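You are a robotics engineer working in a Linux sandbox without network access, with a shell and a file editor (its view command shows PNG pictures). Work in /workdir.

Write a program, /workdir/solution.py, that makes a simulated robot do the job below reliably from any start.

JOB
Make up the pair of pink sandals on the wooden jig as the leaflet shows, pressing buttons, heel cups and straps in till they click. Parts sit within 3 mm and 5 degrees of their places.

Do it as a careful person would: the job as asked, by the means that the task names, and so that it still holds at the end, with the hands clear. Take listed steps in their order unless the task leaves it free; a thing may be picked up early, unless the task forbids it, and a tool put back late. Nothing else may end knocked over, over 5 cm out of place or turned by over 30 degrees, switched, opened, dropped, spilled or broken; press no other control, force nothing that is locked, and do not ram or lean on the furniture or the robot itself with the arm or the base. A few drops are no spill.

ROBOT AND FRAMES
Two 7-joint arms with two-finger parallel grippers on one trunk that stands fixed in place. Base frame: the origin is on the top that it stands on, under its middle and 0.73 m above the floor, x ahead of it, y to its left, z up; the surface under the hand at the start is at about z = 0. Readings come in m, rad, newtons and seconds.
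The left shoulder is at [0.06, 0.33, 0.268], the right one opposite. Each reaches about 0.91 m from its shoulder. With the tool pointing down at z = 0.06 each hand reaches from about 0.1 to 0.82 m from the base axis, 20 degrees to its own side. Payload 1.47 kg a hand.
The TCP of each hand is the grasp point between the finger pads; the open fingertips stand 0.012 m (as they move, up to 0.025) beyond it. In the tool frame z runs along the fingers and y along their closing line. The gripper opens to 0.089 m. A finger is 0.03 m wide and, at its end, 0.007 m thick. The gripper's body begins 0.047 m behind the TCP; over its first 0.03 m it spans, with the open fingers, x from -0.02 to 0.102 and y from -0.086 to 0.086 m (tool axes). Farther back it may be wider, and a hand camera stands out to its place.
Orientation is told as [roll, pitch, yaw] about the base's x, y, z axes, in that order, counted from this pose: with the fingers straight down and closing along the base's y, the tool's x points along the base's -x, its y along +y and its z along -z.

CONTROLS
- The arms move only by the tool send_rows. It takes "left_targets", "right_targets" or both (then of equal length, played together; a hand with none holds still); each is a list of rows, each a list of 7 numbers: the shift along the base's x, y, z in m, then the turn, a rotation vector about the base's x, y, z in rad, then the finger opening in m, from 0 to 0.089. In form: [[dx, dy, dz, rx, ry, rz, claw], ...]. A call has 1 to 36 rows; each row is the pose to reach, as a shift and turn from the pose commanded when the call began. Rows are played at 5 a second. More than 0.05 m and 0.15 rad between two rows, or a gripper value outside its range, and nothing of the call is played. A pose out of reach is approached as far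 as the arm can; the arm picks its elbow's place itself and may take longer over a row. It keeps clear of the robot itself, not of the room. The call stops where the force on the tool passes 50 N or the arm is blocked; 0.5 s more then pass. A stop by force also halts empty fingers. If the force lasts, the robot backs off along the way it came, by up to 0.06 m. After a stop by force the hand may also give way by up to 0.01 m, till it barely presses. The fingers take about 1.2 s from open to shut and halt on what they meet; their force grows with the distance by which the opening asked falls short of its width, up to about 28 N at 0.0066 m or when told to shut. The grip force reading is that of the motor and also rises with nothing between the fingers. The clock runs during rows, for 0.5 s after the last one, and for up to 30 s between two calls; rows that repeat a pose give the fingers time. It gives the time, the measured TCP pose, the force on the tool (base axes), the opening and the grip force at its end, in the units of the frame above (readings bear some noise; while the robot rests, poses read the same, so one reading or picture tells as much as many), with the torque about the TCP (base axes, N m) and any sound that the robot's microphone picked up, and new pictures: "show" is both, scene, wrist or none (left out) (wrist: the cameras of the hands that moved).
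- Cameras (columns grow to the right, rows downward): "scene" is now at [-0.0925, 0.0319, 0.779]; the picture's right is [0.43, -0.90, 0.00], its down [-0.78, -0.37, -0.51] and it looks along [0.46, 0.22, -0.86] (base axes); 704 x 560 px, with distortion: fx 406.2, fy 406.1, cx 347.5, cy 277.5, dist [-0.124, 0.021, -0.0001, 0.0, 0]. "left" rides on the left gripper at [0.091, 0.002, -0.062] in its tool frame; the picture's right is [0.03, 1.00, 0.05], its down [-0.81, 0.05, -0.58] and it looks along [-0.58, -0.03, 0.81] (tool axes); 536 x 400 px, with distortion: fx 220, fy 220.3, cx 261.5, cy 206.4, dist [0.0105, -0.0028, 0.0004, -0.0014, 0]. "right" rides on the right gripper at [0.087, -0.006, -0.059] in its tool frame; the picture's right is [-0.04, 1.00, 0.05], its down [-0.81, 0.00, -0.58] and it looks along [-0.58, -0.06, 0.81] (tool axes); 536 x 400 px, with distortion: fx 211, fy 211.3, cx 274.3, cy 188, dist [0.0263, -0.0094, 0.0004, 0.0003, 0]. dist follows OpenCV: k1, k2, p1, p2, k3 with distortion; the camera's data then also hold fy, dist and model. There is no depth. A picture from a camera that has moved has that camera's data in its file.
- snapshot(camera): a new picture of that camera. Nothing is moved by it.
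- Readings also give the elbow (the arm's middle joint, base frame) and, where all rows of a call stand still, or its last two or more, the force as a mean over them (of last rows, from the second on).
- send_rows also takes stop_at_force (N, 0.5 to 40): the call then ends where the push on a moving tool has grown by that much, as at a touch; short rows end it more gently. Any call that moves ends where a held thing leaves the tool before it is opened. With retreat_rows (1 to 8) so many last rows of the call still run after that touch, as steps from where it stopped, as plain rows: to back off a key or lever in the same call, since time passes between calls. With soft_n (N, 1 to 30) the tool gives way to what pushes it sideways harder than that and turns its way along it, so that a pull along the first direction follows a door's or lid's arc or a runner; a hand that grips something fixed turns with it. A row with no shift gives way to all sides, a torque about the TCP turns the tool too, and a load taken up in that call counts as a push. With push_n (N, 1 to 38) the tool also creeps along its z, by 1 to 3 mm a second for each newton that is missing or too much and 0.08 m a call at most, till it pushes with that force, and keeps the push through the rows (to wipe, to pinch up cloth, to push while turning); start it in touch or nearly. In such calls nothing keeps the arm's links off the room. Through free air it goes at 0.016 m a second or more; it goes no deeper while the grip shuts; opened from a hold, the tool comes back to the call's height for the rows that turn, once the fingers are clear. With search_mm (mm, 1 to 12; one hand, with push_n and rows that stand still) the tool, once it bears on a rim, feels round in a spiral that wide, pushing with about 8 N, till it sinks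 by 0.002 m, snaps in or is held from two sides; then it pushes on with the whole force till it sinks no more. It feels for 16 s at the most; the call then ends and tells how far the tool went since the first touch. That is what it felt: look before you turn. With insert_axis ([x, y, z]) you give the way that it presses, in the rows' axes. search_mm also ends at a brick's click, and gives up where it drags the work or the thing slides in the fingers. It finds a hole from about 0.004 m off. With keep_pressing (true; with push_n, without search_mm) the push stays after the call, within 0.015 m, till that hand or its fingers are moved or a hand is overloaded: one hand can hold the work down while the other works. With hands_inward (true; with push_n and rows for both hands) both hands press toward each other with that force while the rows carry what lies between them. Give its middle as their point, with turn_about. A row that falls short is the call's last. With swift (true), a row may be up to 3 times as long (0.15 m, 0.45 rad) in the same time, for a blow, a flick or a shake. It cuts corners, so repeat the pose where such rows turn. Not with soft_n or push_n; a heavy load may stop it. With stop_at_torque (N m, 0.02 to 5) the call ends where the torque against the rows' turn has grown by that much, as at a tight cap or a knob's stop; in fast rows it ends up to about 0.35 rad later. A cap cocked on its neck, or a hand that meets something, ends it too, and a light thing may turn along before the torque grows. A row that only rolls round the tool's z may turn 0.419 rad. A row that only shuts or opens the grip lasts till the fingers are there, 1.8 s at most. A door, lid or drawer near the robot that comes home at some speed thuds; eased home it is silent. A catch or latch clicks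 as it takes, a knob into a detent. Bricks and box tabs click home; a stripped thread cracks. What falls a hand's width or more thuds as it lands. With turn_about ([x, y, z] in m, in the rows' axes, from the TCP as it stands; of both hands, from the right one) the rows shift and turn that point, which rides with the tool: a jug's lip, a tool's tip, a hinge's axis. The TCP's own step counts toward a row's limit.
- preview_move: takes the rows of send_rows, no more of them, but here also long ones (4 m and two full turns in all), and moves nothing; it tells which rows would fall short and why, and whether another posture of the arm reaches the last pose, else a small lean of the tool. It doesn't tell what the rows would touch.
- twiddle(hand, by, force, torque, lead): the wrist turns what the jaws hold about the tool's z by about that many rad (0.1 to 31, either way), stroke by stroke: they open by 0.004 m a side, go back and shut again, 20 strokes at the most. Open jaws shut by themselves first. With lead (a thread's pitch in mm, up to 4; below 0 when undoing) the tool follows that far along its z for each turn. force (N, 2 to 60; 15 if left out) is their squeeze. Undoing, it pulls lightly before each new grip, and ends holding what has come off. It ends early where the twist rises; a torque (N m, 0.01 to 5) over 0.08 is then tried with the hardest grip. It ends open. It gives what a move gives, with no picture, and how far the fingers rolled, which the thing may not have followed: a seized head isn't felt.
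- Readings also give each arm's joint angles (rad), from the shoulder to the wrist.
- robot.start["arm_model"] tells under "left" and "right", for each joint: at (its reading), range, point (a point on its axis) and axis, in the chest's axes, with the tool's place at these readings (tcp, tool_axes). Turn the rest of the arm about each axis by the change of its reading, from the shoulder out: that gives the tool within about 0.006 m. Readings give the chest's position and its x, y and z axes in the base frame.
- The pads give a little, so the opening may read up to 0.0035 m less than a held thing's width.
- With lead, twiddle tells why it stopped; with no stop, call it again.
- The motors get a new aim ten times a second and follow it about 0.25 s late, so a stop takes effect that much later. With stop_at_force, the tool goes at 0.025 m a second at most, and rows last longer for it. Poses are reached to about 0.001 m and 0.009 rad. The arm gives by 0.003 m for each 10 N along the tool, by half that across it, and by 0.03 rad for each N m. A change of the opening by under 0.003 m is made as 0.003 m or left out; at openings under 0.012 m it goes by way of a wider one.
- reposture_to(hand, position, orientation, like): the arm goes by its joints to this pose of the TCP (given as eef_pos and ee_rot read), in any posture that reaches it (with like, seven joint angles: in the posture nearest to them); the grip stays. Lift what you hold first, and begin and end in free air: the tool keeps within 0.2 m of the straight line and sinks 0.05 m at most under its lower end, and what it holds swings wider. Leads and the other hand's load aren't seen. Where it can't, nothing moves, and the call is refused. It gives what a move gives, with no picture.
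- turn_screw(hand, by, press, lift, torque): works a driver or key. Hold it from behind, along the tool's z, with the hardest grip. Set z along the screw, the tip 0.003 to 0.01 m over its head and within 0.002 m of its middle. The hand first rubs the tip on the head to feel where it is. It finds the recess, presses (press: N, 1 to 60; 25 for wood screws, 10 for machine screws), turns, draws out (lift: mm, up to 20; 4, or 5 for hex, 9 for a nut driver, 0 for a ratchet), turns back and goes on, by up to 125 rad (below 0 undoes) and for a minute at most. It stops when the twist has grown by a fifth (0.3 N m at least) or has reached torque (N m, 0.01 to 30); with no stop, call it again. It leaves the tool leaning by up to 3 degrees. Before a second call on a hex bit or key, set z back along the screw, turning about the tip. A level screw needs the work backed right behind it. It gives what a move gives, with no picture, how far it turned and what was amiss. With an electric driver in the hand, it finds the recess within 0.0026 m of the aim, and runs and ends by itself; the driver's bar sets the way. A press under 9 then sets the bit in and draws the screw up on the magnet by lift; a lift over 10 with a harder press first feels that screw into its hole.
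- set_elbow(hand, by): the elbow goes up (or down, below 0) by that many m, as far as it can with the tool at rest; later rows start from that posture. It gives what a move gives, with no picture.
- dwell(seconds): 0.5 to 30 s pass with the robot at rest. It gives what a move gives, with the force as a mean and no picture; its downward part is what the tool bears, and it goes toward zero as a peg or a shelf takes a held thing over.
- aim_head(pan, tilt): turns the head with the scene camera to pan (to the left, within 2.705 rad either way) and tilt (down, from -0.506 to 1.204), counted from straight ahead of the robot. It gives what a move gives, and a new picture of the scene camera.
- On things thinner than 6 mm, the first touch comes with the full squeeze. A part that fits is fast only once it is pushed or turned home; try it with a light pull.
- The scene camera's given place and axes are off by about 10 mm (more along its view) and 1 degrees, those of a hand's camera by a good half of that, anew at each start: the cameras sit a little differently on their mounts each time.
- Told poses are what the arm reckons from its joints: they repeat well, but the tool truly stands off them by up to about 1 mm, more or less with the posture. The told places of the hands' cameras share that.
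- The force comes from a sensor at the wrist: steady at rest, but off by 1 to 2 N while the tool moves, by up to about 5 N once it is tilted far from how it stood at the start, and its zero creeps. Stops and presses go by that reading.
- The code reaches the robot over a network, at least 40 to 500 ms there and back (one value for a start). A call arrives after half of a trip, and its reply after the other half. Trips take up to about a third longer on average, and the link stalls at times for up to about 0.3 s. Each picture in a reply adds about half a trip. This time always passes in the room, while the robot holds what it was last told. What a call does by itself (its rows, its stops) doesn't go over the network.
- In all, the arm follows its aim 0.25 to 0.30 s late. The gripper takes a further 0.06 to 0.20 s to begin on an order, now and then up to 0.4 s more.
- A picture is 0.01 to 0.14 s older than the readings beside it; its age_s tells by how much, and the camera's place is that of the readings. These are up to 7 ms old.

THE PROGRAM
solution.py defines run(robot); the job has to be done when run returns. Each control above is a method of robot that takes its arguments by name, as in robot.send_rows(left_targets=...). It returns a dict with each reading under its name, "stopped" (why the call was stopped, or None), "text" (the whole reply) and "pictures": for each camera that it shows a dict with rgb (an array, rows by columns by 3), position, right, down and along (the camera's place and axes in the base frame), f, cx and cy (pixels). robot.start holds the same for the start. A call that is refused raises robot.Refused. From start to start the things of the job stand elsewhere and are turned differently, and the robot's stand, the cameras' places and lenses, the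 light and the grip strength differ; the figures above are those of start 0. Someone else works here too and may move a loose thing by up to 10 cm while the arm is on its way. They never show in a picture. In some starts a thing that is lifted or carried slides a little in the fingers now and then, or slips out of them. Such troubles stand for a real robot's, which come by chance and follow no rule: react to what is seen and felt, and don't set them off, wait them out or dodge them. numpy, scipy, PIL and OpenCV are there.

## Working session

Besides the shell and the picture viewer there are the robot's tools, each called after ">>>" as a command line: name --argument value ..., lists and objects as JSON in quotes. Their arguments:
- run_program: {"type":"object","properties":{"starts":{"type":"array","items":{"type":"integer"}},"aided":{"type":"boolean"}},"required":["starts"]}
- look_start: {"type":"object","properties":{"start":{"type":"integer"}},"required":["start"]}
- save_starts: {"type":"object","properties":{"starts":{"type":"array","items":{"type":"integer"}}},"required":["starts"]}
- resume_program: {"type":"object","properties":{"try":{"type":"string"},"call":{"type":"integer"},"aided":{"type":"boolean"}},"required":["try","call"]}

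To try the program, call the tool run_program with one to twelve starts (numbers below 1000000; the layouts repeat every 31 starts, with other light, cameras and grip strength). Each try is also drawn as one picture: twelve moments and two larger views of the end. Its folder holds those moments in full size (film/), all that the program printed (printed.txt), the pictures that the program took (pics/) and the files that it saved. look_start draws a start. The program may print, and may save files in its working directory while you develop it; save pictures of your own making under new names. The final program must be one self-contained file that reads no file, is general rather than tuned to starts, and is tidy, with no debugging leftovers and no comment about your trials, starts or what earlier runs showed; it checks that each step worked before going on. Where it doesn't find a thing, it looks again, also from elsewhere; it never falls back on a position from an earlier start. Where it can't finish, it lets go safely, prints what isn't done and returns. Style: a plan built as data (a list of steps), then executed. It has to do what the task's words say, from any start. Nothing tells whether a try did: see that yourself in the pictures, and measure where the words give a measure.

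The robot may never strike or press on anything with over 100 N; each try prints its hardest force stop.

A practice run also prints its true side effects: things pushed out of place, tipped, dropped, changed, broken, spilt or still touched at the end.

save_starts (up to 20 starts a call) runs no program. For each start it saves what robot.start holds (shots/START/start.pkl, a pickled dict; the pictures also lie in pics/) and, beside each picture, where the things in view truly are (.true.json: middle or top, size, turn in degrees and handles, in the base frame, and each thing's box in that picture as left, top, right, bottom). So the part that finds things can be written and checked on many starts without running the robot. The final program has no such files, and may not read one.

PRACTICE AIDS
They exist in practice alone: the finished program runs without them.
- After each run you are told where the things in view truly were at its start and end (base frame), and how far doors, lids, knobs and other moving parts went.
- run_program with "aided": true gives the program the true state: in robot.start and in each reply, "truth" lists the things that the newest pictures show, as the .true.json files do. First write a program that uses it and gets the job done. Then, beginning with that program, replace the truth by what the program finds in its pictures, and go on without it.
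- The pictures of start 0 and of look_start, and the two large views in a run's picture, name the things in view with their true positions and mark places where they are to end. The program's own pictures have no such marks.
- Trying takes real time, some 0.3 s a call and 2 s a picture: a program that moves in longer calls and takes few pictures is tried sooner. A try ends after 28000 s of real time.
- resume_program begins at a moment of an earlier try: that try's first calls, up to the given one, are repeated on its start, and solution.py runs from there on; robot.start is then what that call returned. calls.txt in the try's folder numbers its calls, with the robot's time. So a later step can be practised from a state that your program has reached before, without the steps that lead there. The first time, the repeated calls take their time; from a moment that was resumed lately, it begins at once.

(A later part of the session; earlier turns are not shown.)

>>> run_program --starts '[148,150,176,133,134,139,140]' --aided true

```text
start 148: the program ran to its end; ended at 1334 s after 889 calls; force stops 0; side effects: none; picture: runs/051_start148/film.png
truly, at the start (base frame, m): left black outsole middle [0.263, 0.208, 0.013], turned 0.0 degrees; left cork midsole middle [0.242, 0.339, 0.001], turned 6.0 degrees; left cream footbed middle [0.223, 0.425, -0.001], turned 11.0 degrees; right black outsole middle [0.21, -0.147, 0.013], turned -165.0 degrees; right cork midsole middle [0.337, -0.218, 0.001], turned 3.0 degrees; right cream footbed middle [0.277, -0.343, -0.001], turned -8.0 degrees; teal cushion button middle [0.09, 0.209, -0.001], turned -120.0 degrees; teal cushion button middle [0.11, 0.074, -0.001], turned -10.0 degrees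; pink heel cup middle [0.419, 0.252, 0.02], turned 6.0 degrees; pink buckle strap middle [0.488, 0.489, 0.004], turned -176.0 degrees; pink flower strap middle [0.552, 0.355, 0.005], turned -22.0 degrees; teal cushion button middle [0.112, -0.004, -0.001], turned 53.0 degrees; teal cushion button middle [0.167, -0.003, -0.001], turned -141.0 degrees; pink heel cup middle [0.554, -0.262, 0.016], turned -79.0 degrees; pink buckle strap middle [0.656, -0.293, 0.004], turned -180.0 degrees; pink flower strap middle [0.369, -0.097, 0.005], turned -31.0 degrees
truly, at the end (base frame, m): left black outsole middle [0.353, 0.114, 0.027], turned 7.0 degrees; left cork midsole middle [0.353, 0.114, 0.025], turned 7.0 degrees; left cream footbed middle [0.353, 0.113, 0.036], turned 7.0 degrees; right black outsole middle [0.366, -0.006, 0.027], turned 6.0 degrees; right cork midsole middle [0.366, -0.006, 0.025], turned 6.0 degrees; right cream footbed middle [0.365, -0.007, 0.036], turned 6.0 degrees; teal cushion button middle [0.294, 0.107, 0.046], turned -25.0 degrees; teal cushion button middle [0.371, 0.117, 0.046], turned 50.0 degrees; pink heel cup middle [0.295, 0.106, 0.054], turned 7.0 degrees; pink buckle strap middle [0.346, 0.116, 0.059], turned 7.0 degrees; pink flower strap middle [0.395, 0.119, 0.054], turned -173.0 degrees; teal cushion button middle [0.307, -0.013, 0.046], turned 40.0 degrees; pink heel cup middle [0.307, -0.013, 0.054], turned 6.0 degrees; pink buckle strap middle [0.358, -0.011, 0.059], turned 6.0 degrees; pink flower strap middle [0.408, -0.002, 0.054], turned 6.0 degrees; blue hand screw middle [0.24, 0.609, 0.034], turned -84.0 degrees
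Both sandals are made up.

start 150: the program ran to its end; ended at 1977 s after 1112 calls; force stops 0; side effects: none; picture: runs/051_start150/film.png
truly, at the start (base frame, m): left black outsole middle [0.245, 0.654, 0.016], turned 8.0 degrees; left cork midsole middle [0.164, 0.738, 0.004], turned 9.0 degrees; left cream footbed middle [0.278, 0.061, 0.002], turned -139.0 degrees; right black outsole middle [0.286, 0.296, 0.016], turned 1.0 degrees; right cork midsole middle [0.299, 0.188, 0.004], turned 12.0 degrees; right cream footbed middle [0.202, 0.856, 0.002], turned -178.0 degrees; teal cushion button middle [0.006, 0.525, 0.002], turned 21.0 degrees; teal cushion button middle [0.15, 0.561, 0.002], turned -7.0 degrees; pink heel cup middle [0.064, 0.513, 0.019], turned 19.0 degrees; pink buckle strap middle [0.491, 0.824, 0.007], turned -32.0 degrees; pink flower strap middle [0.376, 0.853, 0.023], turned 6.0 degrees; teal cushion button middle [0.076, 0.624, 0.002], turned -138.0 degrees; teal cushion button middle [0.151, 0.442, 0.002], turned 55.0 degrees; pink heel cup middle [0.429, 0.298, 0.023], turned 6.0 degrees; pink buckle strap middle [0.443, 0.214, 0.029], turned 6.0 degrees; pink flower strap middle [0.571, 0.21, 0.008], turned -48.0 degrees
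truly, at the end (base frame, m): left black outsole middle [0.245, 0.654, 0.016], turned 8.0 degrees; left cork midsole middle [0.164, 0.738, 0.004], turned 9.0 degrees; left cream footbed middle [0.278, 0.061, 0.002], turned -139.0 degrees; right black outsole middle [0.286, 0.296, 0.016], turned 1.0 degrees; right cork midsole middle [0.299, 0.188, 0.004], turned 12.0 degrees; right cream footbed middle [0.202, 0.856, 0.002], turned -178.0 degrees; teal cushion button middle [0.006, 0.525, 0.002], turned 21.0 degrees; teal cushion button middle [0.15, 0.561, 0.002], turned -7.0 degrees; pink heel cup middle [0.064, 0.513, 0.019], turned 19.0 degrees; pink buckle strap middle [0.491, 0.824, 0.007], turned -32.0 degrees; pink flower strap middle [0.376, 0.853, 0.023], turned 6.0 degrees; teal cushion button middle [0.076, 0.624, 0.002], turned -138.0 degrees; teal cushion button middle [0.151, 0.442, 0.002], turned 55.0 degrees; pink heel cup middle [0.429, 0.298, 0.023], turned 6.0 degrees; pink buckle strap middle [0.443, 0.214, 0.029], turned 6.0 degrees; pink flower strap middle [0.571, 0.21, 0.008], turned -48.0 degrees
Not done: place the outsole of the left sandal; place the outsole of the right sandal; place the mid

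start 176: the program ran to its end; ended at 1370 s after 948 calls; force stops 0; side effects: none; picture: runs/051_start176/film.png
truly, at the start (base frame, m): left black outsole middle [0.234, -0.043, 0.008], turned 168.0 degrees; left cork midsole middle [0.323, 0.445, -0.003], turned -14.0 degrees; left cream footbed middle [0.244, -0.213, -0.005], turned -2.0 degrees; right black outsole middle [0.222, 0.333, 0.008], turned -153.0 degrees; right cork midsole middle [0.307, -0.129, -0.003], turned 11.0 degrees; right cream footbed middle [0.333, 0.53, -0.005], turned 161.0 degrees; teal cushion button middle [0.132, 0.17, -0.005], turned 141.0 degrees; teal cushion button middle [0.129, 0.428, -0.005], turned -138.0 degrees; pink heel cup middle [0.48, 0.337, 0.015], turned -2.0 degrees; pink buckle strap middle [0.589, 0.331, 0.0], turned -162.0 degrees; pink flower strap middle [0.661, 0.434, 0.0], turned -97.0 degrees; teal cushion button middle [0.377, -0.017, -0.005], turned -115.0 degrees; teal cushion button middle [0.153, 0.099, -0.005], turned 85.0 degrees; pink heel cup middle [0.463, -0.059, 0.015], turned -2.0 degrees; pink buckle strap middle [0.518, -0.244, 0.0], turned 15.0 degrees; pink flower strap middle [0.461, -0.221, 0.014], turned -2.0 degrees
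truly, at the end (base frame, m): left black outsole middle [0.393, 0.198, 0.021], turned -3.0 degrees; left cork midsole middle [0.393, 0.198, 0.019], turned -3.0 degrees; left cream footbed middle [0.393, 0.198, 0.029], turned -3.0 degrees; right black outsole middle [0.389, 0.087, 0.021], turned -3.0 degrees; right cork midsole middle [0.389, 0.087, 0.019], turned -3.0 degrees; right cream footbed middle [0.389, 0.087, 0.029], turned -3.0 degrees; teal cushion button middle [0.41, 0.198, 0.038], turned 130.0 degrees; teal cushion button middle [0.339, 0.202, 0.038], turned 94.0 degrees; pink heel cup middle [0.339, 0.202, 0.046], turned -3.0 degrees; pink buckle strap middle [0.387, 0.202, 0.051], turned 177.0 degrees; pink flower strap middle [0.432, 0.196, 0.046], turned -3.0 degrees; teal cushion button middle [0.334, 0.089, 0.038], turned 42.0 degrees; teal cushion button middle [0.406, 0.085, 0.038], turned 123.0 degrees; pink heel cup middle [0.335, 0.089, 0.046], turned -3.0 degrees; pink buckle strap middle [0.382, 0.084, 0.051], turned -3.0 degrees; pink flower strap middle [0.428, 0.085, 0.046], turned -3.0 degrees
Both sandals are made up.

start 133: the program ran to its end; ended at 1148 s after 873 calls; force stops 0; side effects: none; picture: runs/051_start133/film.png
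truly, at the start (base frame, m): left black outsole middle [0.299, 0.581, 0.011], turned -4.0 degrees; left cork midsole middle [0.237, 0.675, 0.0], turned -14.0 degrees; left cream footbed middle [0.409, 0.782, -0.002], turned 0.0 degrees; right black outsole middle [0.338, 0.217, 0.011], turned -8.0 degrees; right cork midsole middle [0.296, 0.092, 0.0], turned -1.0 degrees; right cream footbed middle [0.281, 0.008, -0.002], turned -18.0 degrees; teal cushion button middle [0.232, 0.381, -0.002], turned -136.0 degrees; teal cushion button middle [0.141, 0.491, -0.002], turned 3.0 degrees; pink heel cup middle [0.711, 0.641, 0.013], turned -81.0 degrees; pink buckle strap middle [0.616, 0.615, 0.002], turned 165.0 degrees; pink flower strap middle [0.635, 0.774, 0.003], turned 25.0 degrees; teal cushion button middle [0.172, 0.37, -0.002], turned 144.0 degrees; teal cushion button middle [0.177, 0.304, -0.002], turned -39.0 degrees; pink heel cup middle [0.474, 0.182, 0.018], turned -8.0 degrees; pink buckle strap middle [0.619, 0.065, 0.002], turned -69.0 degrees; pink flower strap middle [0.457, 0.016, 0.018], turned -8.0 degrees
truly, at the end (base frame, m): left black outsole middle [0.427, 0.444, 0.024], turned -7.0 degrees; left cork midsole middle [0.427, 0.444, 0.022], turned -7.0 degrees; left cream footbed middle [0.427, 0.444, 0.033], turned -7.0 degrees; right black outsole middle [0.412, 0.329, 0.024], turned -7.0 degrees; right cork midsole middle [0.412, 0.329, 0.022], turned -7.0 degrees; right cream footbed middle [0.412, 0.329, 0.033], turned -7.0 degrees; teal cushion button middle [0.445, 0.442, 0.042], turned 1.0 degrees; teal cushion button middle [0.372, 0.451, 0.042], turned 166.0 degrees; pink heel cup middle [0.372, 0.451, 0.05], turned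 -7.0 degrees; pink buckle strap middle [0.421, 0.447, 0.055], turned -7.0 degrees; pink flower strap middle [0.467, 0.438, 0.05], turned 173.0 degrees; pink heel cup middle [0.356, 0.336, 0.05], turned -7.0 degrees; pink buckle strap middle [0.404, 0.327, 0.055], turned -8.0 degrees; pink flower strap middle [0.452, 0.324, 0.05], turned -8.0 degrees; finisher leaflet middle [0.548, -0.422, 0.118], turned -98.0 degrees; yellow sanding drum middle [0.307, -0.221, 0.007], turned -43.0 degrees
Both sandals are made up.

start 134: the program ran to its end; ended at 1307 s after 816 calls; force stops 0; side effects: none; picture: runs/051_start134/film.png
truly, at the start (base frame, m): left black outsole middle [0.36, 0.487, 0.016], turned -6.0 degrees; left cork midsole middle [0.244, 0.034, 0.005], turned 6.0 degrees; left cream footbed middle [0.47, 0.684, 0.003], turned 5.0 degrees; right black outsole middle [0.31, 0.14, 0.016], turned -11.0 degrees; right cork midsole middle [0.374, 0.581, 0.005], turned -11.0 degrees; right cream footbed middle [0.294, -0.104, 0.003], turned -12.0 degrees; teal cushion button middle [0.275, 0.389, 0.003], turned 74.0 degrees; teal cushion button middle [0.201, 0.461, 0.003], turned -115.0 degrees; pink heel cup middle [0.557, 0.476, 0.023], turned -10.0 degrees; pink buckle strap middle [0.577, 0.555, 0.029], turned -10.0 degrees; pink flower strap middle [0.676, 0.631, 0.008], turned -137.0 degrees; teal cushion button middle [0.201, 0.365, 0.003], turned -123.0 degrees; teal cushion button middle [0.162, 0.303, 0.003], turned -161.0 degrees; pink heel cup middle [0.649, -0.06, 0.019], turned -84.0 degrees; pink buckle strap middle [0.48, 0.013, 0.029], turned -10.0 degrees; pink flower strap middle [0.648, -0.141, 0.008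], turned -10.0 degrees
truly, at the end (base frame, m): left black outsole middle [0.454, 0.357, 0.03], turned -10.0 degrees; left cork midsole middle [0.454, 0.356, 0.028], turned -10.0 degrees; left cream footbed middle [0.453, 0.357, 0.039], turned -10.0 degrees; right black outsole middle [0.433, 0.241, 0.03], turned -11.0 degrees; right cork midsole middle [0.433, 0.241, 0.028], turned -11.0 degrees; right cream footbed middle [0.433, 0.242, 0.039], turned -10.0 degrees; teal cushion button middle [0.471, 0.354, 0.048], turned 109.0 degrees; teal cushion button middle [0.397, 0.367, 0.048], turned -63.0 degrees; pink heel cup middle [0.397, 0.366, 0.056], turned -9.0 degrees; pink buckle strap middle [0.447, 0.361, 0.062], turned 171.0 degrees; pink flower strap middle [0.494, 0.349, 0.056], turned -10.0 degrees; teal cushion button middle [0.377, 0.251, 0.048], turned 53.0 degrees; pink heel cup middle [0.377, 0.251, 0.056], turned -10.0 degrees; pink buckle strap middle [0.425, 0.24, 0.062], turned -10.0 degrees; pink flower strap middle [0.474, 0.235, 0.056], turned -10.0 degrees; finisher leaflet middle [0.536, -0.515, 0.14], turned -100.0 degrees
Both sandals are made up.

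start 139: the program ran to its end; ended at 341 s after 282 calls; force stops 0; side effects: none; picture: runs/051_start139/film.png
truly, at the start (base frame, m): left black outsole middle [0.372, 0.558, 0.017], turned -6.0 degrees; left cork midsole middle [0.4, 0.769, 0.005], turned -5.0 degrees; left cream footbed middle [0.237, -0.007, 0.003], turned -13.0 degrees; right black outsole middle [0.289, 0.228, 0.017], turned -12.0 degrees; right cork midsole middle [0.368, 0.678, 0.005], turned 167.0 degrees; right cream footbed middle [0.329, 0.121, 0.003], turned 0.0 degrees; teal cushion button middle [0.154, 0.5, 0.003], turned -151.0 degrees; teal cushion button middle [0.179, 0.352, 0.003], turned -172.0 degrees; pink heel cup middle [0.531, 0.547, 0.024], turned -8.0 degrees; pink buckle strap middle [0.723, 0.626, 0.008], turned -29.0 degrees; pink flower strap middle [0.56, 0.726, 0.024], turned -8.0 degrees; teal cushion button middle [0.282, 0.512, 0.003], turned -80.0 degrees; teal cushion button middle [0.185, 0.159, 0.003], turned -179.0 degrees; pink heel cup middle [0.584, 0.079, 0.02], turned 54.0 degrees; pink buckle strap middle [0.445, -0.093, 0.008], turned 149.0 degrees; pink flower strap middle [0.596, -0.045, 0.008], turned 76.0 degrees
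truly, at the end (base frame, m): left black outsole middle [0.435, 0.433, 0.032], turned -7.0 degrees; left cork midsole middle [0.4, 0.769, 0.005], turned -5.0 degrees; left cream footbed middle [0.237, -0.007, 0.003], turned -13.0 degrees; right black outsole middle [0.297, 0.18, 0.017], turned -14.0 degrees; right cork midsole middle [0.368, 0.678, 0.005], turned 167.0 degrees; right cream footbed middle [0.331, 0.104, 0.003], turned -7.0 degrees; teal cushion button middle [0.154, 0.5, 0.003], turned -151.0 degrees; teal cushion button middle [0.179, 0.352, 0.003], turned -172.0 degrees; pink heel cup middle [0.531, 0.547, 0.024], turned -8.0 degrees; pink buckle strap middle [0.723, 0.626, 0.008], turned -29.0 degrees; pink flower strap middle [0.56, 0.726, 0.024], turned -8.0 degrees; teal cushion button middle [0.282, 0.512, 0.003], turned -80.0 degrees; teal cushion button middle [0.185, 0.159, 0.003], turned -179.0 degrees; pink heel cup middle [0.584, 0.079, 0.02], turned 54.0 degrees; pink buckle strap middle [0.445, -0.093, 0.008], turned 149.0 degrees; pink flower strap middle [0.596, -0.045, 0.008], turned 76.0 degrees
Not done: place the outsole of the right sandal; place the midsole of the left sandal; place the mid

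start 140: the program ran to its end; ended at 1084 s after 791 calls; force stops 0; side effects: none; picture: runs/051_start140/film.png
truly, at the start (base frame, m): left black outsole middle [0.41, 0.46, 0.015], turned 8.0 degrees; left cork midsole middle [0.417, 0.564, 0.004], turned 5.0 degrees; left cream footbed middle [0.304, 0.711, 0.002], turned -177.0 degrees; right black outsole middle [0.359, 0.128, 0.015], turned -4.0 degrees; right cork midsole middle [0.275, -0.12, 0.004], turned -19.0 degrees; right cream footbed middle [0.281, 0.0, 0.002], turned -20.0 degrees; teal cushion button middle [0.149, 0.241, 0.003], turned -42.0 degrees; teal cushion button middle [0.265, 0.474, 0.003], turned -13.0 degrees; pink heel cup middle [0.545, 0.48, 0.022], turned -8.0 degrees; pink buckle strap middle [0.642, 0.544, 0.007], turned -60.0 degrees; pink flower strap middle [0.661, 0.663, 0.008], turned 155.0 degrees; teal cushion button middle [0.203, 0.377, 0.003], turned 53.0 degrees; teal cushion button middle [0.293, 0.28, 0.003], turned -11.0 degrees; pink heel cup middle [0.487, 0.089, 0.022], turned -8.0 degrees; pink buckle strap middle [0.481, 0.012, 0.027], turned -8.0 degrees; pink flower strap middle [0.526, -0.171, 0.008], turned 68.0 degrees
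truly, at the end (base frame, m): left black outsole middle [0.445, 0.352, 0.028], turned -8.0 degrees; left cork midsole middle [0.445, 0.352, 0.026], turned -7.0 degrees; left cream footbed middle [0.444, 0.352, 0.036], turned -7.0 degrees; right black outsole middle [0.429, 0.241, 0.028], turned -8.0 degrees; right cork midsole middle [0.429, 0.241, 0.026], turned -8.0 degrees; right cream footbed middle [0.429, 0.241, 0.036], turned -8.0 degrees; teal cushion button middle [0.39, 0.36, 0.045], turned -134.0 degrees; pink heel cup middle [0.39, 0.359, 0.053], turned -7.0 degrees; pink buckle strap middle [0.438, 0.356, 0.058], turned 173.0 degrees; pink flower strap middle [0.484, 0.347, 0.053], turned 173.0 degrees; teal cushion button middle [0.462, 0.35, 0.045], turned 179.0 degrees; teal cushion button middle [0.446, 0.238, 0.045], turned 170.0 degrees; pink heel cup middle [0.375, 0.248, 0.053], turned -8.0 degrees; pink buckle strap middle [0.422, 0.239, 0.058], turned -8.0 degrees; pink flower strap middle [0.468, 0.236, 0.053], turned 172.0 degrees; finisher leaflet middle [0.554, -0.514, 0.138], turned -98.0 degrees
Both sandals are made up.
```

```bash
cd /workdir; for s in 148 150 176 133 134 139 140; do echo == $s; python lg.py 051_start$s; done; grep -h "dab" runs/051*/log.txt | awk '{print $NF}' | sort | uniq -c; grep "passed its limit\|leant" runs/051*/log.txt | head; grep -l Error runs/051*/log.txt
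```

```text
== 148
57 stock -0.006 177.414 Counter() [] <place outsole of left>
94 stock -0.006 177.496 Counter() []
137 the held thing left the tool <place outsole of right>
308 ! miss footbed (0, 0) <place footbed of left>
427 ! miss button (0, 0) <place button of left>
738 the flower strap wasn't where it was expected <place flower strap of left>
889 Both sandals are made up. <press flower strap of right>
889 real 1523.3704986572266 cpu 106.553759572
== 150
54 stock -0.003 180.127 Counter({('outsole', 1): 1}) [('flower strap', (0.55)), ('button', (0.51)), ('buckle strap', (0.5))] <place outsole of left>
116 stock -0.003 179.97 Counter({('outsole', 1): 1}) [('flower strap', (0.55))]
175 stock -0.002 180.233 Counter({('outsole', 1): 1}) [('buckle strap', (0.54))] <place outsole of left>
221 stock -0.003 180.158 Counter({('outsole', 1): 1}) [('buckle strap', (0.53))]
221 no loose outsole is to be seen
275 stock -0.004 180.541 Counter({('flower strap', 0): 1, ('outsole', 1): 1}) [('flower strap', (0.56)), ('buckle strap', (0.52)), ('button', (0.48))] <place outsole of left>
332 stock -0.003 179.984 Counter({('outsole', 1): 1}) [('buckle strap', (0.55)), ('flower strap', (0.56)), ('button', (0.59))]
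332 no loose outsole is to be seen
388 stock -0.004 180.382 Counter({('outsole', 1): 1}) [('flower strap', (0.57)), ('button', (0.5)), ('buckle strap', (0.49))] <place outsole of left>
446 stock -0.003 179.914 Counter({('outsole', 1): 1}) [('buckle strap', (0.59)), ('flower strap', (0.55))]
446 no loose outsole is to be seen
501 stock -0.001 180.023 Counter({('outsole', 1): 1}) [('buckle strap', (0.58))] <place outsole of left>
546 stock -0.003 179.971 Counter({('outsole', 1): 1}) [('flower strap', (0.6)), ('buckle strap', (0.55))]
604 stock -0.003 180.39 Counter({('flower strap', 0): 1, ('outsole', 1): 1}) [('flower strap', (0.55)), ('buckle strap', (0.52)), ('button', (0.5))] <place outsole of left>
664 stock -0.003 179.954 Counter({('outsole', 1): 1}) [('buckle strap', (0.56)), ('button', (0.59)), ('flower strap', (0.54))]
720 stock -0.003 180.63 Counter({('outsole', 1): 1}) [('flower strap', (0.57)), ('button', (0.56)), ('buckle strap', (0.52))] <place outsole of left>
769 stock -0.003 180.186 Counter({('outsole', 1): 1}) [('buckle strap', (0.59)), ('flower strap', (0.57))]
825 stock -0.003 180.141 Counter({('outsole', 1): 1}) [('buckle strap', (0.54))] <place outsole of left>
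867 stock -0.003 180.043 Counter({('outsole', 1): 1}) [('buckle strap', (0.53))]
925 stock -0.005 180.384 Counter({('flower strap', 0): 1, ('outsole', 1): 1}) [('flower strap', (0.57)), ('button', (0.59)), ('buckle strap', (0.52)), ('button', (0.49))] <pl
988 stock -0.003 179.45 Counter({('outsole', 1): 1}) [('buckle strap', (0.6)), ('flower strap', (0.56))]
1045 stock -0.003 180.675 Counter({('outsole', 1): 1}) [('flower strap', (0.55)), ('buckle strap', (0.5))] <place outsole of left>
1112 Not done: place the outsole of the left sandal; place the outsole of the right sandal; place the midsole of the left sandal; place the midsole of the right sandal; place 
1112 real 2031.8772521018982 cpu 619.4684434
== 176
54 stock -0.009 164.095 Counter() [('flower strap', (0.59)), ('buckle strap', (0.59))] <place outsole of left>
113 stock -0.009 163.607 Counter() [('buckle strap', (0.59))]
182 the midsole or something beside it stopped the fingers <place midsole of left>
572 ! slid buckle strap 0.067 0.78 [-0.42 -0.12 4.67 -16.19 150.14 -7.13] <place buckle strap of left>
682 ! slid buckle strap 0.225 0.51 [-3.27 0.25 5.96 -6.12 -29.81 18.77] <place buckle strap of right>
762 the held thing left the tool <place flower strap of left>
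794 the held thing left the tool <place flower strap of left>
844 the held thing left the tool <place flower strap of left>
948 Both sandals are made up. <press flower strap of right>
948 real 1526.7269351482391 cpu 121.943370029
== 133
53 stock -0.007 169.595 Counter() [] <place outsole of left>
109 stock -0.007 169.519 Counter() []
233 the footbed or something beside it stopped the fingers <place footbed of left>
873 Both sandals are made up. <press flower strap of right>
873 real 1328.734180688858 cpu 106.882844337
== 134
54 stock -0.002 172.358 Counter() [('buckle strap', (0.58)), ('buckle strap', (0.43))] <place outsole of left>
98 stock -0.003 172.831 Counter() [('button', (0.58)), ('buckle strap', (0.54)), ('buckle strap', (0.42))]
380 the arm was blocked (arm near the robot's body) <place button of right>
397 the held thing left the tool <place button of right>
439 ! miss button (0, 0) <place button of right>
816 Both sandals are made up. <press flower strap of right>
816 real 1525.0851547718048 cpu 144.34311587
== 139
53 stock -0.003 183.488 Counter() [] <place outsole of left>
106 stock -0.002 183.104 Counter() []
141 the outsole wasn't where it was expected <place outsole of right>
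156 the outsole wasn't where it was expected <place outsole of right>
171 the outsole wasn't where it was expected <place outsole of right>
190 ! stroke [0.25 0.3 0.03] [0.3 0.22 0.03] [0.3 0.22 0.03] -0.94 [-0.3 -1. -0.1] <place outsole of right>
191 the outsole had to be pushed into the open
204 the outsole leaves no room for a grip <place outsole of right>
216 the outsole leaves no room for a grip <place outsole of right>
228 the outsole leaves no room for a grip <place outsole of right>
282 Not done: place the outsole of the right sandal; place the midsole of the left sandal; place the midsole of the right sandal; place the footbed of the left sandal; place 
282 real 343.27143692970276 cpu 51.340560587
== 140
54 stock -0.002 164.579 Counter() [('buckle strap', (0.6))] <place outsole of left>
102 stock -0.002 164.318 Counter() [('buckle strap', (0.57)), ('flower strap', (0.57))]
791 Both sandals are made up. <press flower strap of right>
791 real 1272.0551578998566 cpu 100.217330739
     50 1
```

```bash
cd /workdir && cat src/40_find.py; python lg.py 051_start139 130 290 | cut -c1-150 | head -60
```

```text
# ---------------------------------------------------------------- finding the jig and the parts

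FAINT, LIKELY, SURE = 0.35, 0.42, 0.55  # scores of a fit
COLOURED = {"pink": UPPERS, "teal": ("button",)}

# The ways in which each kind of part comes to rest: its own direction that then points up.
RESTS = {"button": [Z, X, -Z], "heel cup": [Z, X, unit((-0.44, 0, -0.9))]}
RESTS.update({kind: [Z] for kind in SOLES}, **{kind: [Z, X, -Z] for kind in STRAPS})
# The heights and leans at which soles are looked for: flat on the bench first, then propped on other things.
LEVELS = [(0.01, [0 * X])] + [(height, [0 * X, .25 * X, -.25 * X, .17 * Y, -.17 * Y]) for height in (.022, .036, .05)]


class Part:
    """A part of the kit or of the bench, and where it was last seen. Once fitted, a part has its seat."""

    def __init__(self, kind, side, fit):
        self.kind, self.side, self.shape = kind, side, SHAPES[kind, side]
        self.pose, self.scale = fit.pose, fit.scale
        self.score = fit.score * min(1, fit.count / (2 * self.shape.radius / MM))  # a mere glimpse proves little
        self.evidence = (self.score - FAINT) * fit.count
        self.seat, self.clicked = None, False

    @property
    def middle(self):
        return apply(self.pose, self.shape.middle * self.scale)

    @property
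    def skin(self):
        return apply(self.pose, self.shape.skin * self.scale)

    @property
    def triangles(self):
        return apply(self.pose, self.shape.points * self.scale)[self.shape.faces]


def cover(view, parts):
    """The pixels of a view that these parts take up, with a small margin."""
    mask = sum((view.shadow(part.shape, part.pose, part.scale) for part in parts), np.zeros_like(view.free))
    return cv2.dilate(mask, np.ones((5, 5))) > 0


def grounded(part, views, table, screens=()):
    """The part let down onto the bare top, unless it clearly lies on something else."""
    pose, lean = part.pose, 0.0003 / part.shape.radius
    if part.kind in SOLES:
        pose = frame(pose[:3, 3], levelling(pose[:3, 2]) @ pose[:3, :3])
    lift = apply(pose, part.shape.solid * part.scale)[:, 2].min() - table
    slack = (.004, .004, .0002, lean, lean, .04 * (part.kind != "button"), 0)
    lowered = Part(part.kind, part.side, Fit(views, part.shape, raised(pose, -lift), part.scale, slack, screens=screens))
    racked = part.kind in UPPERS and pose[2, 2] > 0.98
    if lift < (0.007 if part.kind == "button" else 0.002) or (lowered.score > 0.8 * part.score and not racked):
        return lowered
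    return part


def best_views(views, place, count):
    """The views that show the place from nearest and steepest."""
    views = [view for view in views if view.shows(view.project(place + 0.03 * np.array([X, -X, Y, -Y]))).sum() > 2]
    return sorted(views, key=lambda view: norm(view.eye - place) ** 2 / (view.eye - place)[2])[:count]


def edge_field(views, grid, height):
    """The direction of the edge that the views show in each cell, as a complex number of twice its angle."""
    total, weights = 0, 1e-4
    for view in views:
        colours, weight = view.flatten(view.rgb, grid, height)
        along_x, along_y = np.gradient(cv2.GaussianBlur(np.log(colours + 10), (0, 0), 0.7), axis=(0, 1))
        field = ((along_x + 1j * along_y) ** 2).sum(2)
        weight = cv2.erode(weight, np.ones((5, 5))) ** 3
        total, weights = total + weight * field / (abs(field) + 0.01), weights + weight
    return ndimage.gaussian_filter(total / weights, 0.8)


def outline_matches(field, grid, loops, count):
    """The best places for any of the closed loops in a field of edges, as level poses."""
    spectrum, best, yaws = fft.fft2(field), np.zeros(grid.size), np.zeros(grid.size)
    for loop, yaw in itertools.product(loops, np.arange(0, 360, 4) * DEG):
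        points = loop @ (1, 1j) * np.exp(1j * yaw) / grid.step
        along = np.roll(points, 1) - np.roll(points, -1)
        stencil = np.zeros(grid.size, np.complex64)
        np.add.at(stencil, (points.real.round().astype(int), points.imag.round().astype(int)), -along / along.conj())
        score = fft.ifft2(spectrum * fft.fft2(stencil).conj()).real / len(points)
        yaws[score > best] = yaw
        best = np.maximum(best, score)
    peaks = np.argwhere((best == ndimage.maximum_filter(best, 15)) & (best > 0.2))
    peaks = sorted(peaks, key=lambda cell: -best[*cell])[:count]
    return [frame(grid.places(cell), rot(Z * yaws[*cell])) for cell in peaks]


def board_rim(size):
    corners = np.array(oblong(0, 0, 0, *size))[:, :2] * MM
    sides = zip(corners, np.roll(corners, -1, 0))
    return np.vstack([np.linspace(a, b, round(norm(b - a) / 0.007), endpoint=False) for a, b in sides])


def find_jig(views, low, high, spots):
    """The jig, whose size and height are those of the kit and the bench."""
    levels = np.arange(-0.01, 0.035, MM)
    top = levels[np.exp(-((spots[:, 2:] - levels) / 0.002) ** 2).sum(0).argmax()]
    grid, found = Grid(low, high, 0.003), []
    field = edge_field(views, grid, top)
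    for size in np.linspace(0.9, 1.1, 9):
        for pose, yaw in itertools.product(outline_matches(field, grid, [board_rim(JIG_SIZE) * size], 2), (0, np.pi)):
            guess = at_height(pose, top - THICKNESS["jig"] * MM) @ frame(axes=rot(Z * yaw))
            fit = Fit(best_views(views, pose[:3, 3], 5), SHAPES["jig", 0], guess, size,
                      (.005, .005, .004, 0, 0, .03, .03), (9, 6, 4, 3, 2, 1.5))
            found.append(Part("jig", 0, fit))
    if not any(jig.score > SURE for jig in found):
        raise Setback("the jig isn't to be seen")
    return max(found, key=lambda jig: jig.score)


def find_racks(views, jig):
    """The racks on either side of the jig."""
    racks = []
    for side in SIDES:
        middle = apply(jig.pose, 0.3 * side * Y)[:2]
        grid = Grid(middle - 0.25, middle + 0.25, 0.003)
        field = edge_field(views, grid, jig.pose[2, 3] + THICKNESS["rack"] * MM)
        fits = [Fit(best_views(views, pose[:3, 3], 6), SHAPES["rack", 0], at_height(pose, jig.pose[2, 3]), jig.scale,
                    (.008, .008, .0005, 0, 0, .03, 0), (9, 6, 4, 2.5, 1.5))
                for pose in outline_matches(field, grid, [board_rim(RACK_SIZE) * jig.scale], 4)]
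        racks += sorted((fit for fit in fits if fit.score > FAINT), key=lambda fit: fit.score)[-1:]
    return [Part("rack", 0, fit) for fit in racks]


def find_leaflet(views, jig):
    """The leaflet that leans behind the jig."""
    fits = [Fit(views[:12], SHAPES["leaflet", 0], jig.pose @ frame((0.65 * JIG_SIZE[0] * MM, aside, 0)), size,
                (.01, .02, 0, 0, .005, .03, .03), (12, 9, 6, 4, 2.5))
            for aside in np.linspace(-0.15, 0.15, 13) for size in (0.96, 1.04)]
    if (fit := max(fits, key=lambda fit: fit.score)).score < FAINT:
        raise Setback("the leaflet isn't to be seen")
    return Part("leaflet", 0, fit)


def sole_kind(views, pose):
    """Which layer a sole at this pose is, by its colour."""
    samples = [view.flatten(view.rgb, Grid((-0.06, -0.015), (0.06, 0.015), 0.003, pose)) for view in views]
    red, green, blue = np.median(np.vstack([colours[weight > 0] for colours, weight in samples]), 0)
    return "outsole" if red < 90 and red < 1.4 * blue else "midsole" if red > 1.25 * green else "footbed"


def find_soles(views, low, high, jig, known, height, leans):
    """The soles between two corners that have their top about so high, other than those that are known."""
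    grid, top = Grid(low, high, 0.003), jig.pose[2, 3] + height
    loops, found = [outline(side) * MM * jig.scale for side in SIDES], []
    for pose in outline_matches(edge_field(views, grid, top), grid, loops, 12):
        pose = at_height(pose, top)
        if not (near := best_views(views, pose[:3, 3], 4)):
            continue
        kind, tries = sole_kind(near, pose), []
        alike = [part for part in known if part.kind == kind]
        if len(alike) > 1 or any(norm((part.middle - pose[:3, 3])[:2]) < 0.02 for part in alike):
            continue
        for side, yaw, lean in itertools.product([-part.side for part in alike] or SIDES, (0, np.pi), leans):
            guess = pose @ frame(-Z * THICKNESS[kind] * MM, rot(lean) @ rot(Z * yaw))
            fit = Fit(near, SHAPES[kind, side], guess, jig.scale, (.005,) * 3 + (.05,) * 3 + (0,), (9, 6, 4, 2.5, 1.5))
            tries.append(Part(kind, side, fit))
        found.append(grounded(max(tries, key=lambda part: part.score), near, jig.pose[2, 3]))
    return found


def coloured_points(views, material, low, high, table):
    """The places over the bench where the views agree in showing the material's colour."""
    grid, tints, points = Grid(low, high, 0.003), [view.tint(material) for view in views], []
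    for height in table + np.arange(0.002, 0.09, 0.004):
        tint, weight = np.stack([view.flatten(image, grid, height) for view, image in zip(views, tints)], 1)
        agreed = ((tint * weight).sum(0) > 0.5 * weight.sum(0)) & (((tint > 0.4) & (weight > 0)).sum(0) > 1)
        points.append(grid.places(np.argwhere(agreed)) + Z * height)
    return np.vstack(points)


def button_by_hole(views, button, screens):
    """The button, turned over if the views show its hole on the other face."""
    votes = 0
    for view in views:
        toward = unit(view.eye - button.middle) @ button.pose[:3, 2]
        face = button.pose @ frame(Z * 8.5 * MM * (toward > 0))
        green, weight = view.flatten(view.rgb[..., 1].copy(), Grid((-0.007,) * 2, (0.008,) * 2, MM, face))
        if abs(toward) > 0.4 and weight.all():
            rim = np.median([green[0], green[-1], green[:, 0], green[:, -1]])
            hole = cv2.blur(green, (3, 3))[5:-5, 5:-5].min() < 0.6 * rim
            votes += (1 if hole == (toward < 0) else -1) / norm(view.eye - button.middle)
    if votes >= 0:
        return button
    pose = button.pose @ frame(2 * button.shape.middle * button.scale, rot(Y * np.pi))
    return Part("button", 0, Fit(views, button.shape, pose, button.scale, (.002,) * 3 + (.02, .02, 0, 0), screens=screens))


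class Blob:
    """A spot of colour, as the views show it on small screens set square to their lines of sight."""
    STEP, CELLS = 0.003, 48

    def __init__(self, views, material, centre, known):
        self.material, self.centre, self.views, self.screens = material, centre, [], []
        self.neighbours = [part for part in known if norm(part.middle - centre) < 0.07 + part.shape.radius]
        alike = [part for part in self.neighbours if part.kind in COLOURED[material]]
        corner = np.full(2, self.STEP * self.CELLS / 2)
        for view in best_views(views, centre, 6):
            axes = levelling(unit(centre - view.eye)).T
            odds, weight = view.flatten((view.tint(material) - 0.4) * ~cover(view, alike),
                                        Grid(-corner, corner, self.STEP, frame(centre, axes)))
            if (odds[16:-16, 16:-16] > 0).sum() > 12:
                self.views.append(view)
                self.screens.append((axes, fft.rfft2(odds * (weight > 0))))

    def poses(self, shape, scale, turns, floor, ceiling):
        """The poses, with the foot between two heights, in which the shape's coloured side best covers the spot."""
        coloured = shape.skin_stuff == MATERIALS.index(self.material)
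        points, normals = (shape.skin[coloured] - shape.middle) * scale / self.STEP, shape.skin_normals[coloured]
        shifts, scores = np.argwhere(np.ones((17, 17, 19))) - (8, 8, 13), 0
        for axes, spectrum in self.screens:
            turn, point = np.nonzero(axes[:, 2] @ turns @ normals.T < 0)
            rows, columns = ((axes.T @ turns)[:, :2] @ points.T)[turn, :, point].round().astype(int).T
            stencils = np.zeros((len(turns), self.CELLS, self.CELLS), np.float32)
            stencils[turn, rows, columns] = 1
            rows, columns = (shifts @ axes[:, :2] + self.CELLS / 2).round().astype(int).T
            scores += fft.irfft2(spectrum * fft.rfft2(stencils).conj())[:, rows, columns]
        feet = (turns[:, 2] @ (shape.solid - shape.middle).T).min(1, keepdims=True) * scale
        feet = feet + self.centre[2] + shifts[:, 2] * self.STEP
        scores[(feet < floor) | (feet > ceiling)] = -np.inf
        merit, poses = scores.max(1), []
        for _ in range(4):
            turn, shift = turns[merit.argmax()], shifts[scores[merit.argmax()].argmax()] * self.STEP
            poses.append(frame(self.centre + shift - turn @ shape.middle * scale, turn))
            merit[(turns * turn).sum((1, 2)) > 2.5] = -np.inf
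        return poses

    def identify(self, scale, table):
        """The part that best explains the spot: one at rest, or else one that leans any way."""
        tries, screens = [], [part.triangles for part in self.neighbours]
        for leaning in (False, True):
            for kind in COLOURED[self.material]:
                turns = [rot(Z * yaw) @ levelling(up) for up in RESTS[kind] for yaw in np.arange(0, 360, 10) * DEG]
                turns = np.array(turns + list(Rotation.random(1500, 0).as_matrix()) * leaning)
                slack = (.004, .004, .004) + (.2 if leaning else .04,) * 2 + (.2, 0)
                for pose in self.poses(SHAPES[kind, 0], scale, turns, table - 0.003, table + (.06 if leaning else .016)):
                    fit = Fit(self.views, SHAPES[kind, 0], pose, scale, slack, (5, 4, 3, 2, 1.5), screens)
                    tries.append(Part(kind, 0, fit))
            best = max(tries, key=lambda part: part.evidence)
            if best.kind == "button":
                best = button_by_hole(self.views, best, screens)
            if (best := grounded(best, self.views, table, screens)).score > SURE:
                break
        return best


def unexplained(points, views, part):
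    """Those of the points that most views don't show within the part's outline."""
    votes = np.zeros(len(points))
    for view in best_views(views, part.middle, 8):
        pixels = view.project(points)
        shown = view.shows(pixels)
        columns, rows = pixels[shown].round().astype(int).T
        votes[shown] += cover(view, [part])[rows, columns] - 0.55
    return points[votes <= 0]


def find_small_parts(views, material, low, high, jig, known):
    """Yields the parts of one colour between two corners, other than those that are known."""
    points, known = coloured_points(views, material, low, high, jig.pose[2, 3]), list(known)
    for part in known:
        if part.kind in COLOURED[material]:
            points = unexplained(points, views, part)
    for _ in range(32):
        crowd = max(KDTree(points).query_ball_point(points[::5], 0.035), key=len, default=[])
        if len(crowd) < 15:
            break
        blob = Blob(views, material, points[crowd].mean(0), known)
        points = np.delete(points, crowd, 0)
        if blob.views and (part := blob.identify(jig.scale, jig.pose[2, 3])).score > LIKELY:
            points = unexplained(points, views, part)
            known.append(part)
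            yield part


132 held outsole 0.481 0.615 [0.3 -0.9 -0.82 -22.49 15.64 -3.49]
132 push outsole -1.0 1.644 [-1.06 0.05 1.04] [0.5 0.1 -1.]
134 held outsole 0.468 0.625 [0.25 -0.89 -0.93 -22.01 16.78 -3.6]
134 push outsole -1.0 1.776 [-0.93 0.12 1.13] [0.1 0. -0.3]
138 confirm outsole 0.484 246 [1.37 -0.63 0.13 -0.31 -0.82 -0.89] vs truth [1.4 -0.79 1.16] 0
138 seated 1.937 [0.7 -1.01 1.63 -0.35 -0.77 -7.92]
138 ===== place the outsole of the right sandal
138 transfer outsole left True 3.621 [0.29 0.23 0.02] [0.42 0.31 0.01] 0.057 14.929 14.997
139 route 0.119 None 0.001
141 confirm outsole 0.345 216 [1.11 -0.71 0.58 -0.04 0.13 -18.5] vs truth [0.02 -0.96 0.54] 0
141 PRINT Setback: the outsole wasn't where it was expected
142 route 0.127 None 0.001
146 route 0.127 None 0.002
150 route 0.127 None 0.004
153 ===== place the outsole of the right sandal
153 transfer outsole left True 4.466 [0.29 0.23 0.02] [0.42 0.31 0.01] 0.057 14.99 14.997
154 route 0.121 None 0.022
156 confirm outsole 0.34 217 [0.73 -1.23 0.48 -0.06 0.08 -18.78] vs truth [0.09 -1.37 0.4] 0
156 PRINT Setback: the outsole wasn't where it was expected
157 route 0.127 None 0.001
161 route 0.128 None 0.002
165 route 0.127 None 0.004
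168 ===== place the outsole of the right sandal
168 transfer outsole left True 5.317 [0.29 0.23 0.02] [0.42 0.31 0.01] 0.057 14.947 14.997
169 route 0.121 None 0.022
171 confirm outsole 0.394 217 [0.8 -0.73 0.65 -0.09 0. -8.56] vs truth [0.23 -0.86 0.54] 0
171 PRINT Setback: the outsole wasn't where it was expected
172 route 0.127 None 0.001
176 route 0.127 None 0.003
180 route 0.128 None 0.004
183 ===== place the outsole of the right sandal
184 route 0.32 None 0.023
186 route 0.319 None 0.005
188 confirm outsole 0.67 215 [0.12 0.02 -0.02 0.05 0.05 1.21] vs truth [-0.41 -0.16 -0.04] 0
190 ! stroke [0.25 0.3 0.03] [0.3 0.22 0.03] [0.3 0.22 0.03] -0.94 [-0.3 -1. -0.1]
191 PRINT Setback: the outsole had to be pushed into the open
193 route 0.151 None 0.009
197 route 0.152 None 0.003
201 route 0.151 None 0.003
204 ===== place the outsole of the right sandal
204 PRINT Setback: the outsole leaves no room for a grip
205 route 0.151 None 0.001
209 route 0.151 None 0.001
213 route 0.151 None 0.003
216 ===== place the outsole of the right sandal
216 PRINT Setback: the outsole leaves no room for a grip
217 route 0.151 None 0.008
221 route 0.151 None 0.008
225 route 0.151 None 0.003
228 ===== place the outsole of the right sandal
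228 PRINT Setback: the outsole leaves no room for a grip
229 route 0.151 None 0.001
233 route 0.152 None 0.001
237 route 0.151 None 0.003
240 ===== place the outsole of the right sandal
240 PRINT Setback: the outsole leaves no room for a grip
241 route 0.151 None 0.009
245 route 0.151 None 0.009
249 route 0.151 None 0.014
252 ===== place the outsole of the right sandal
```

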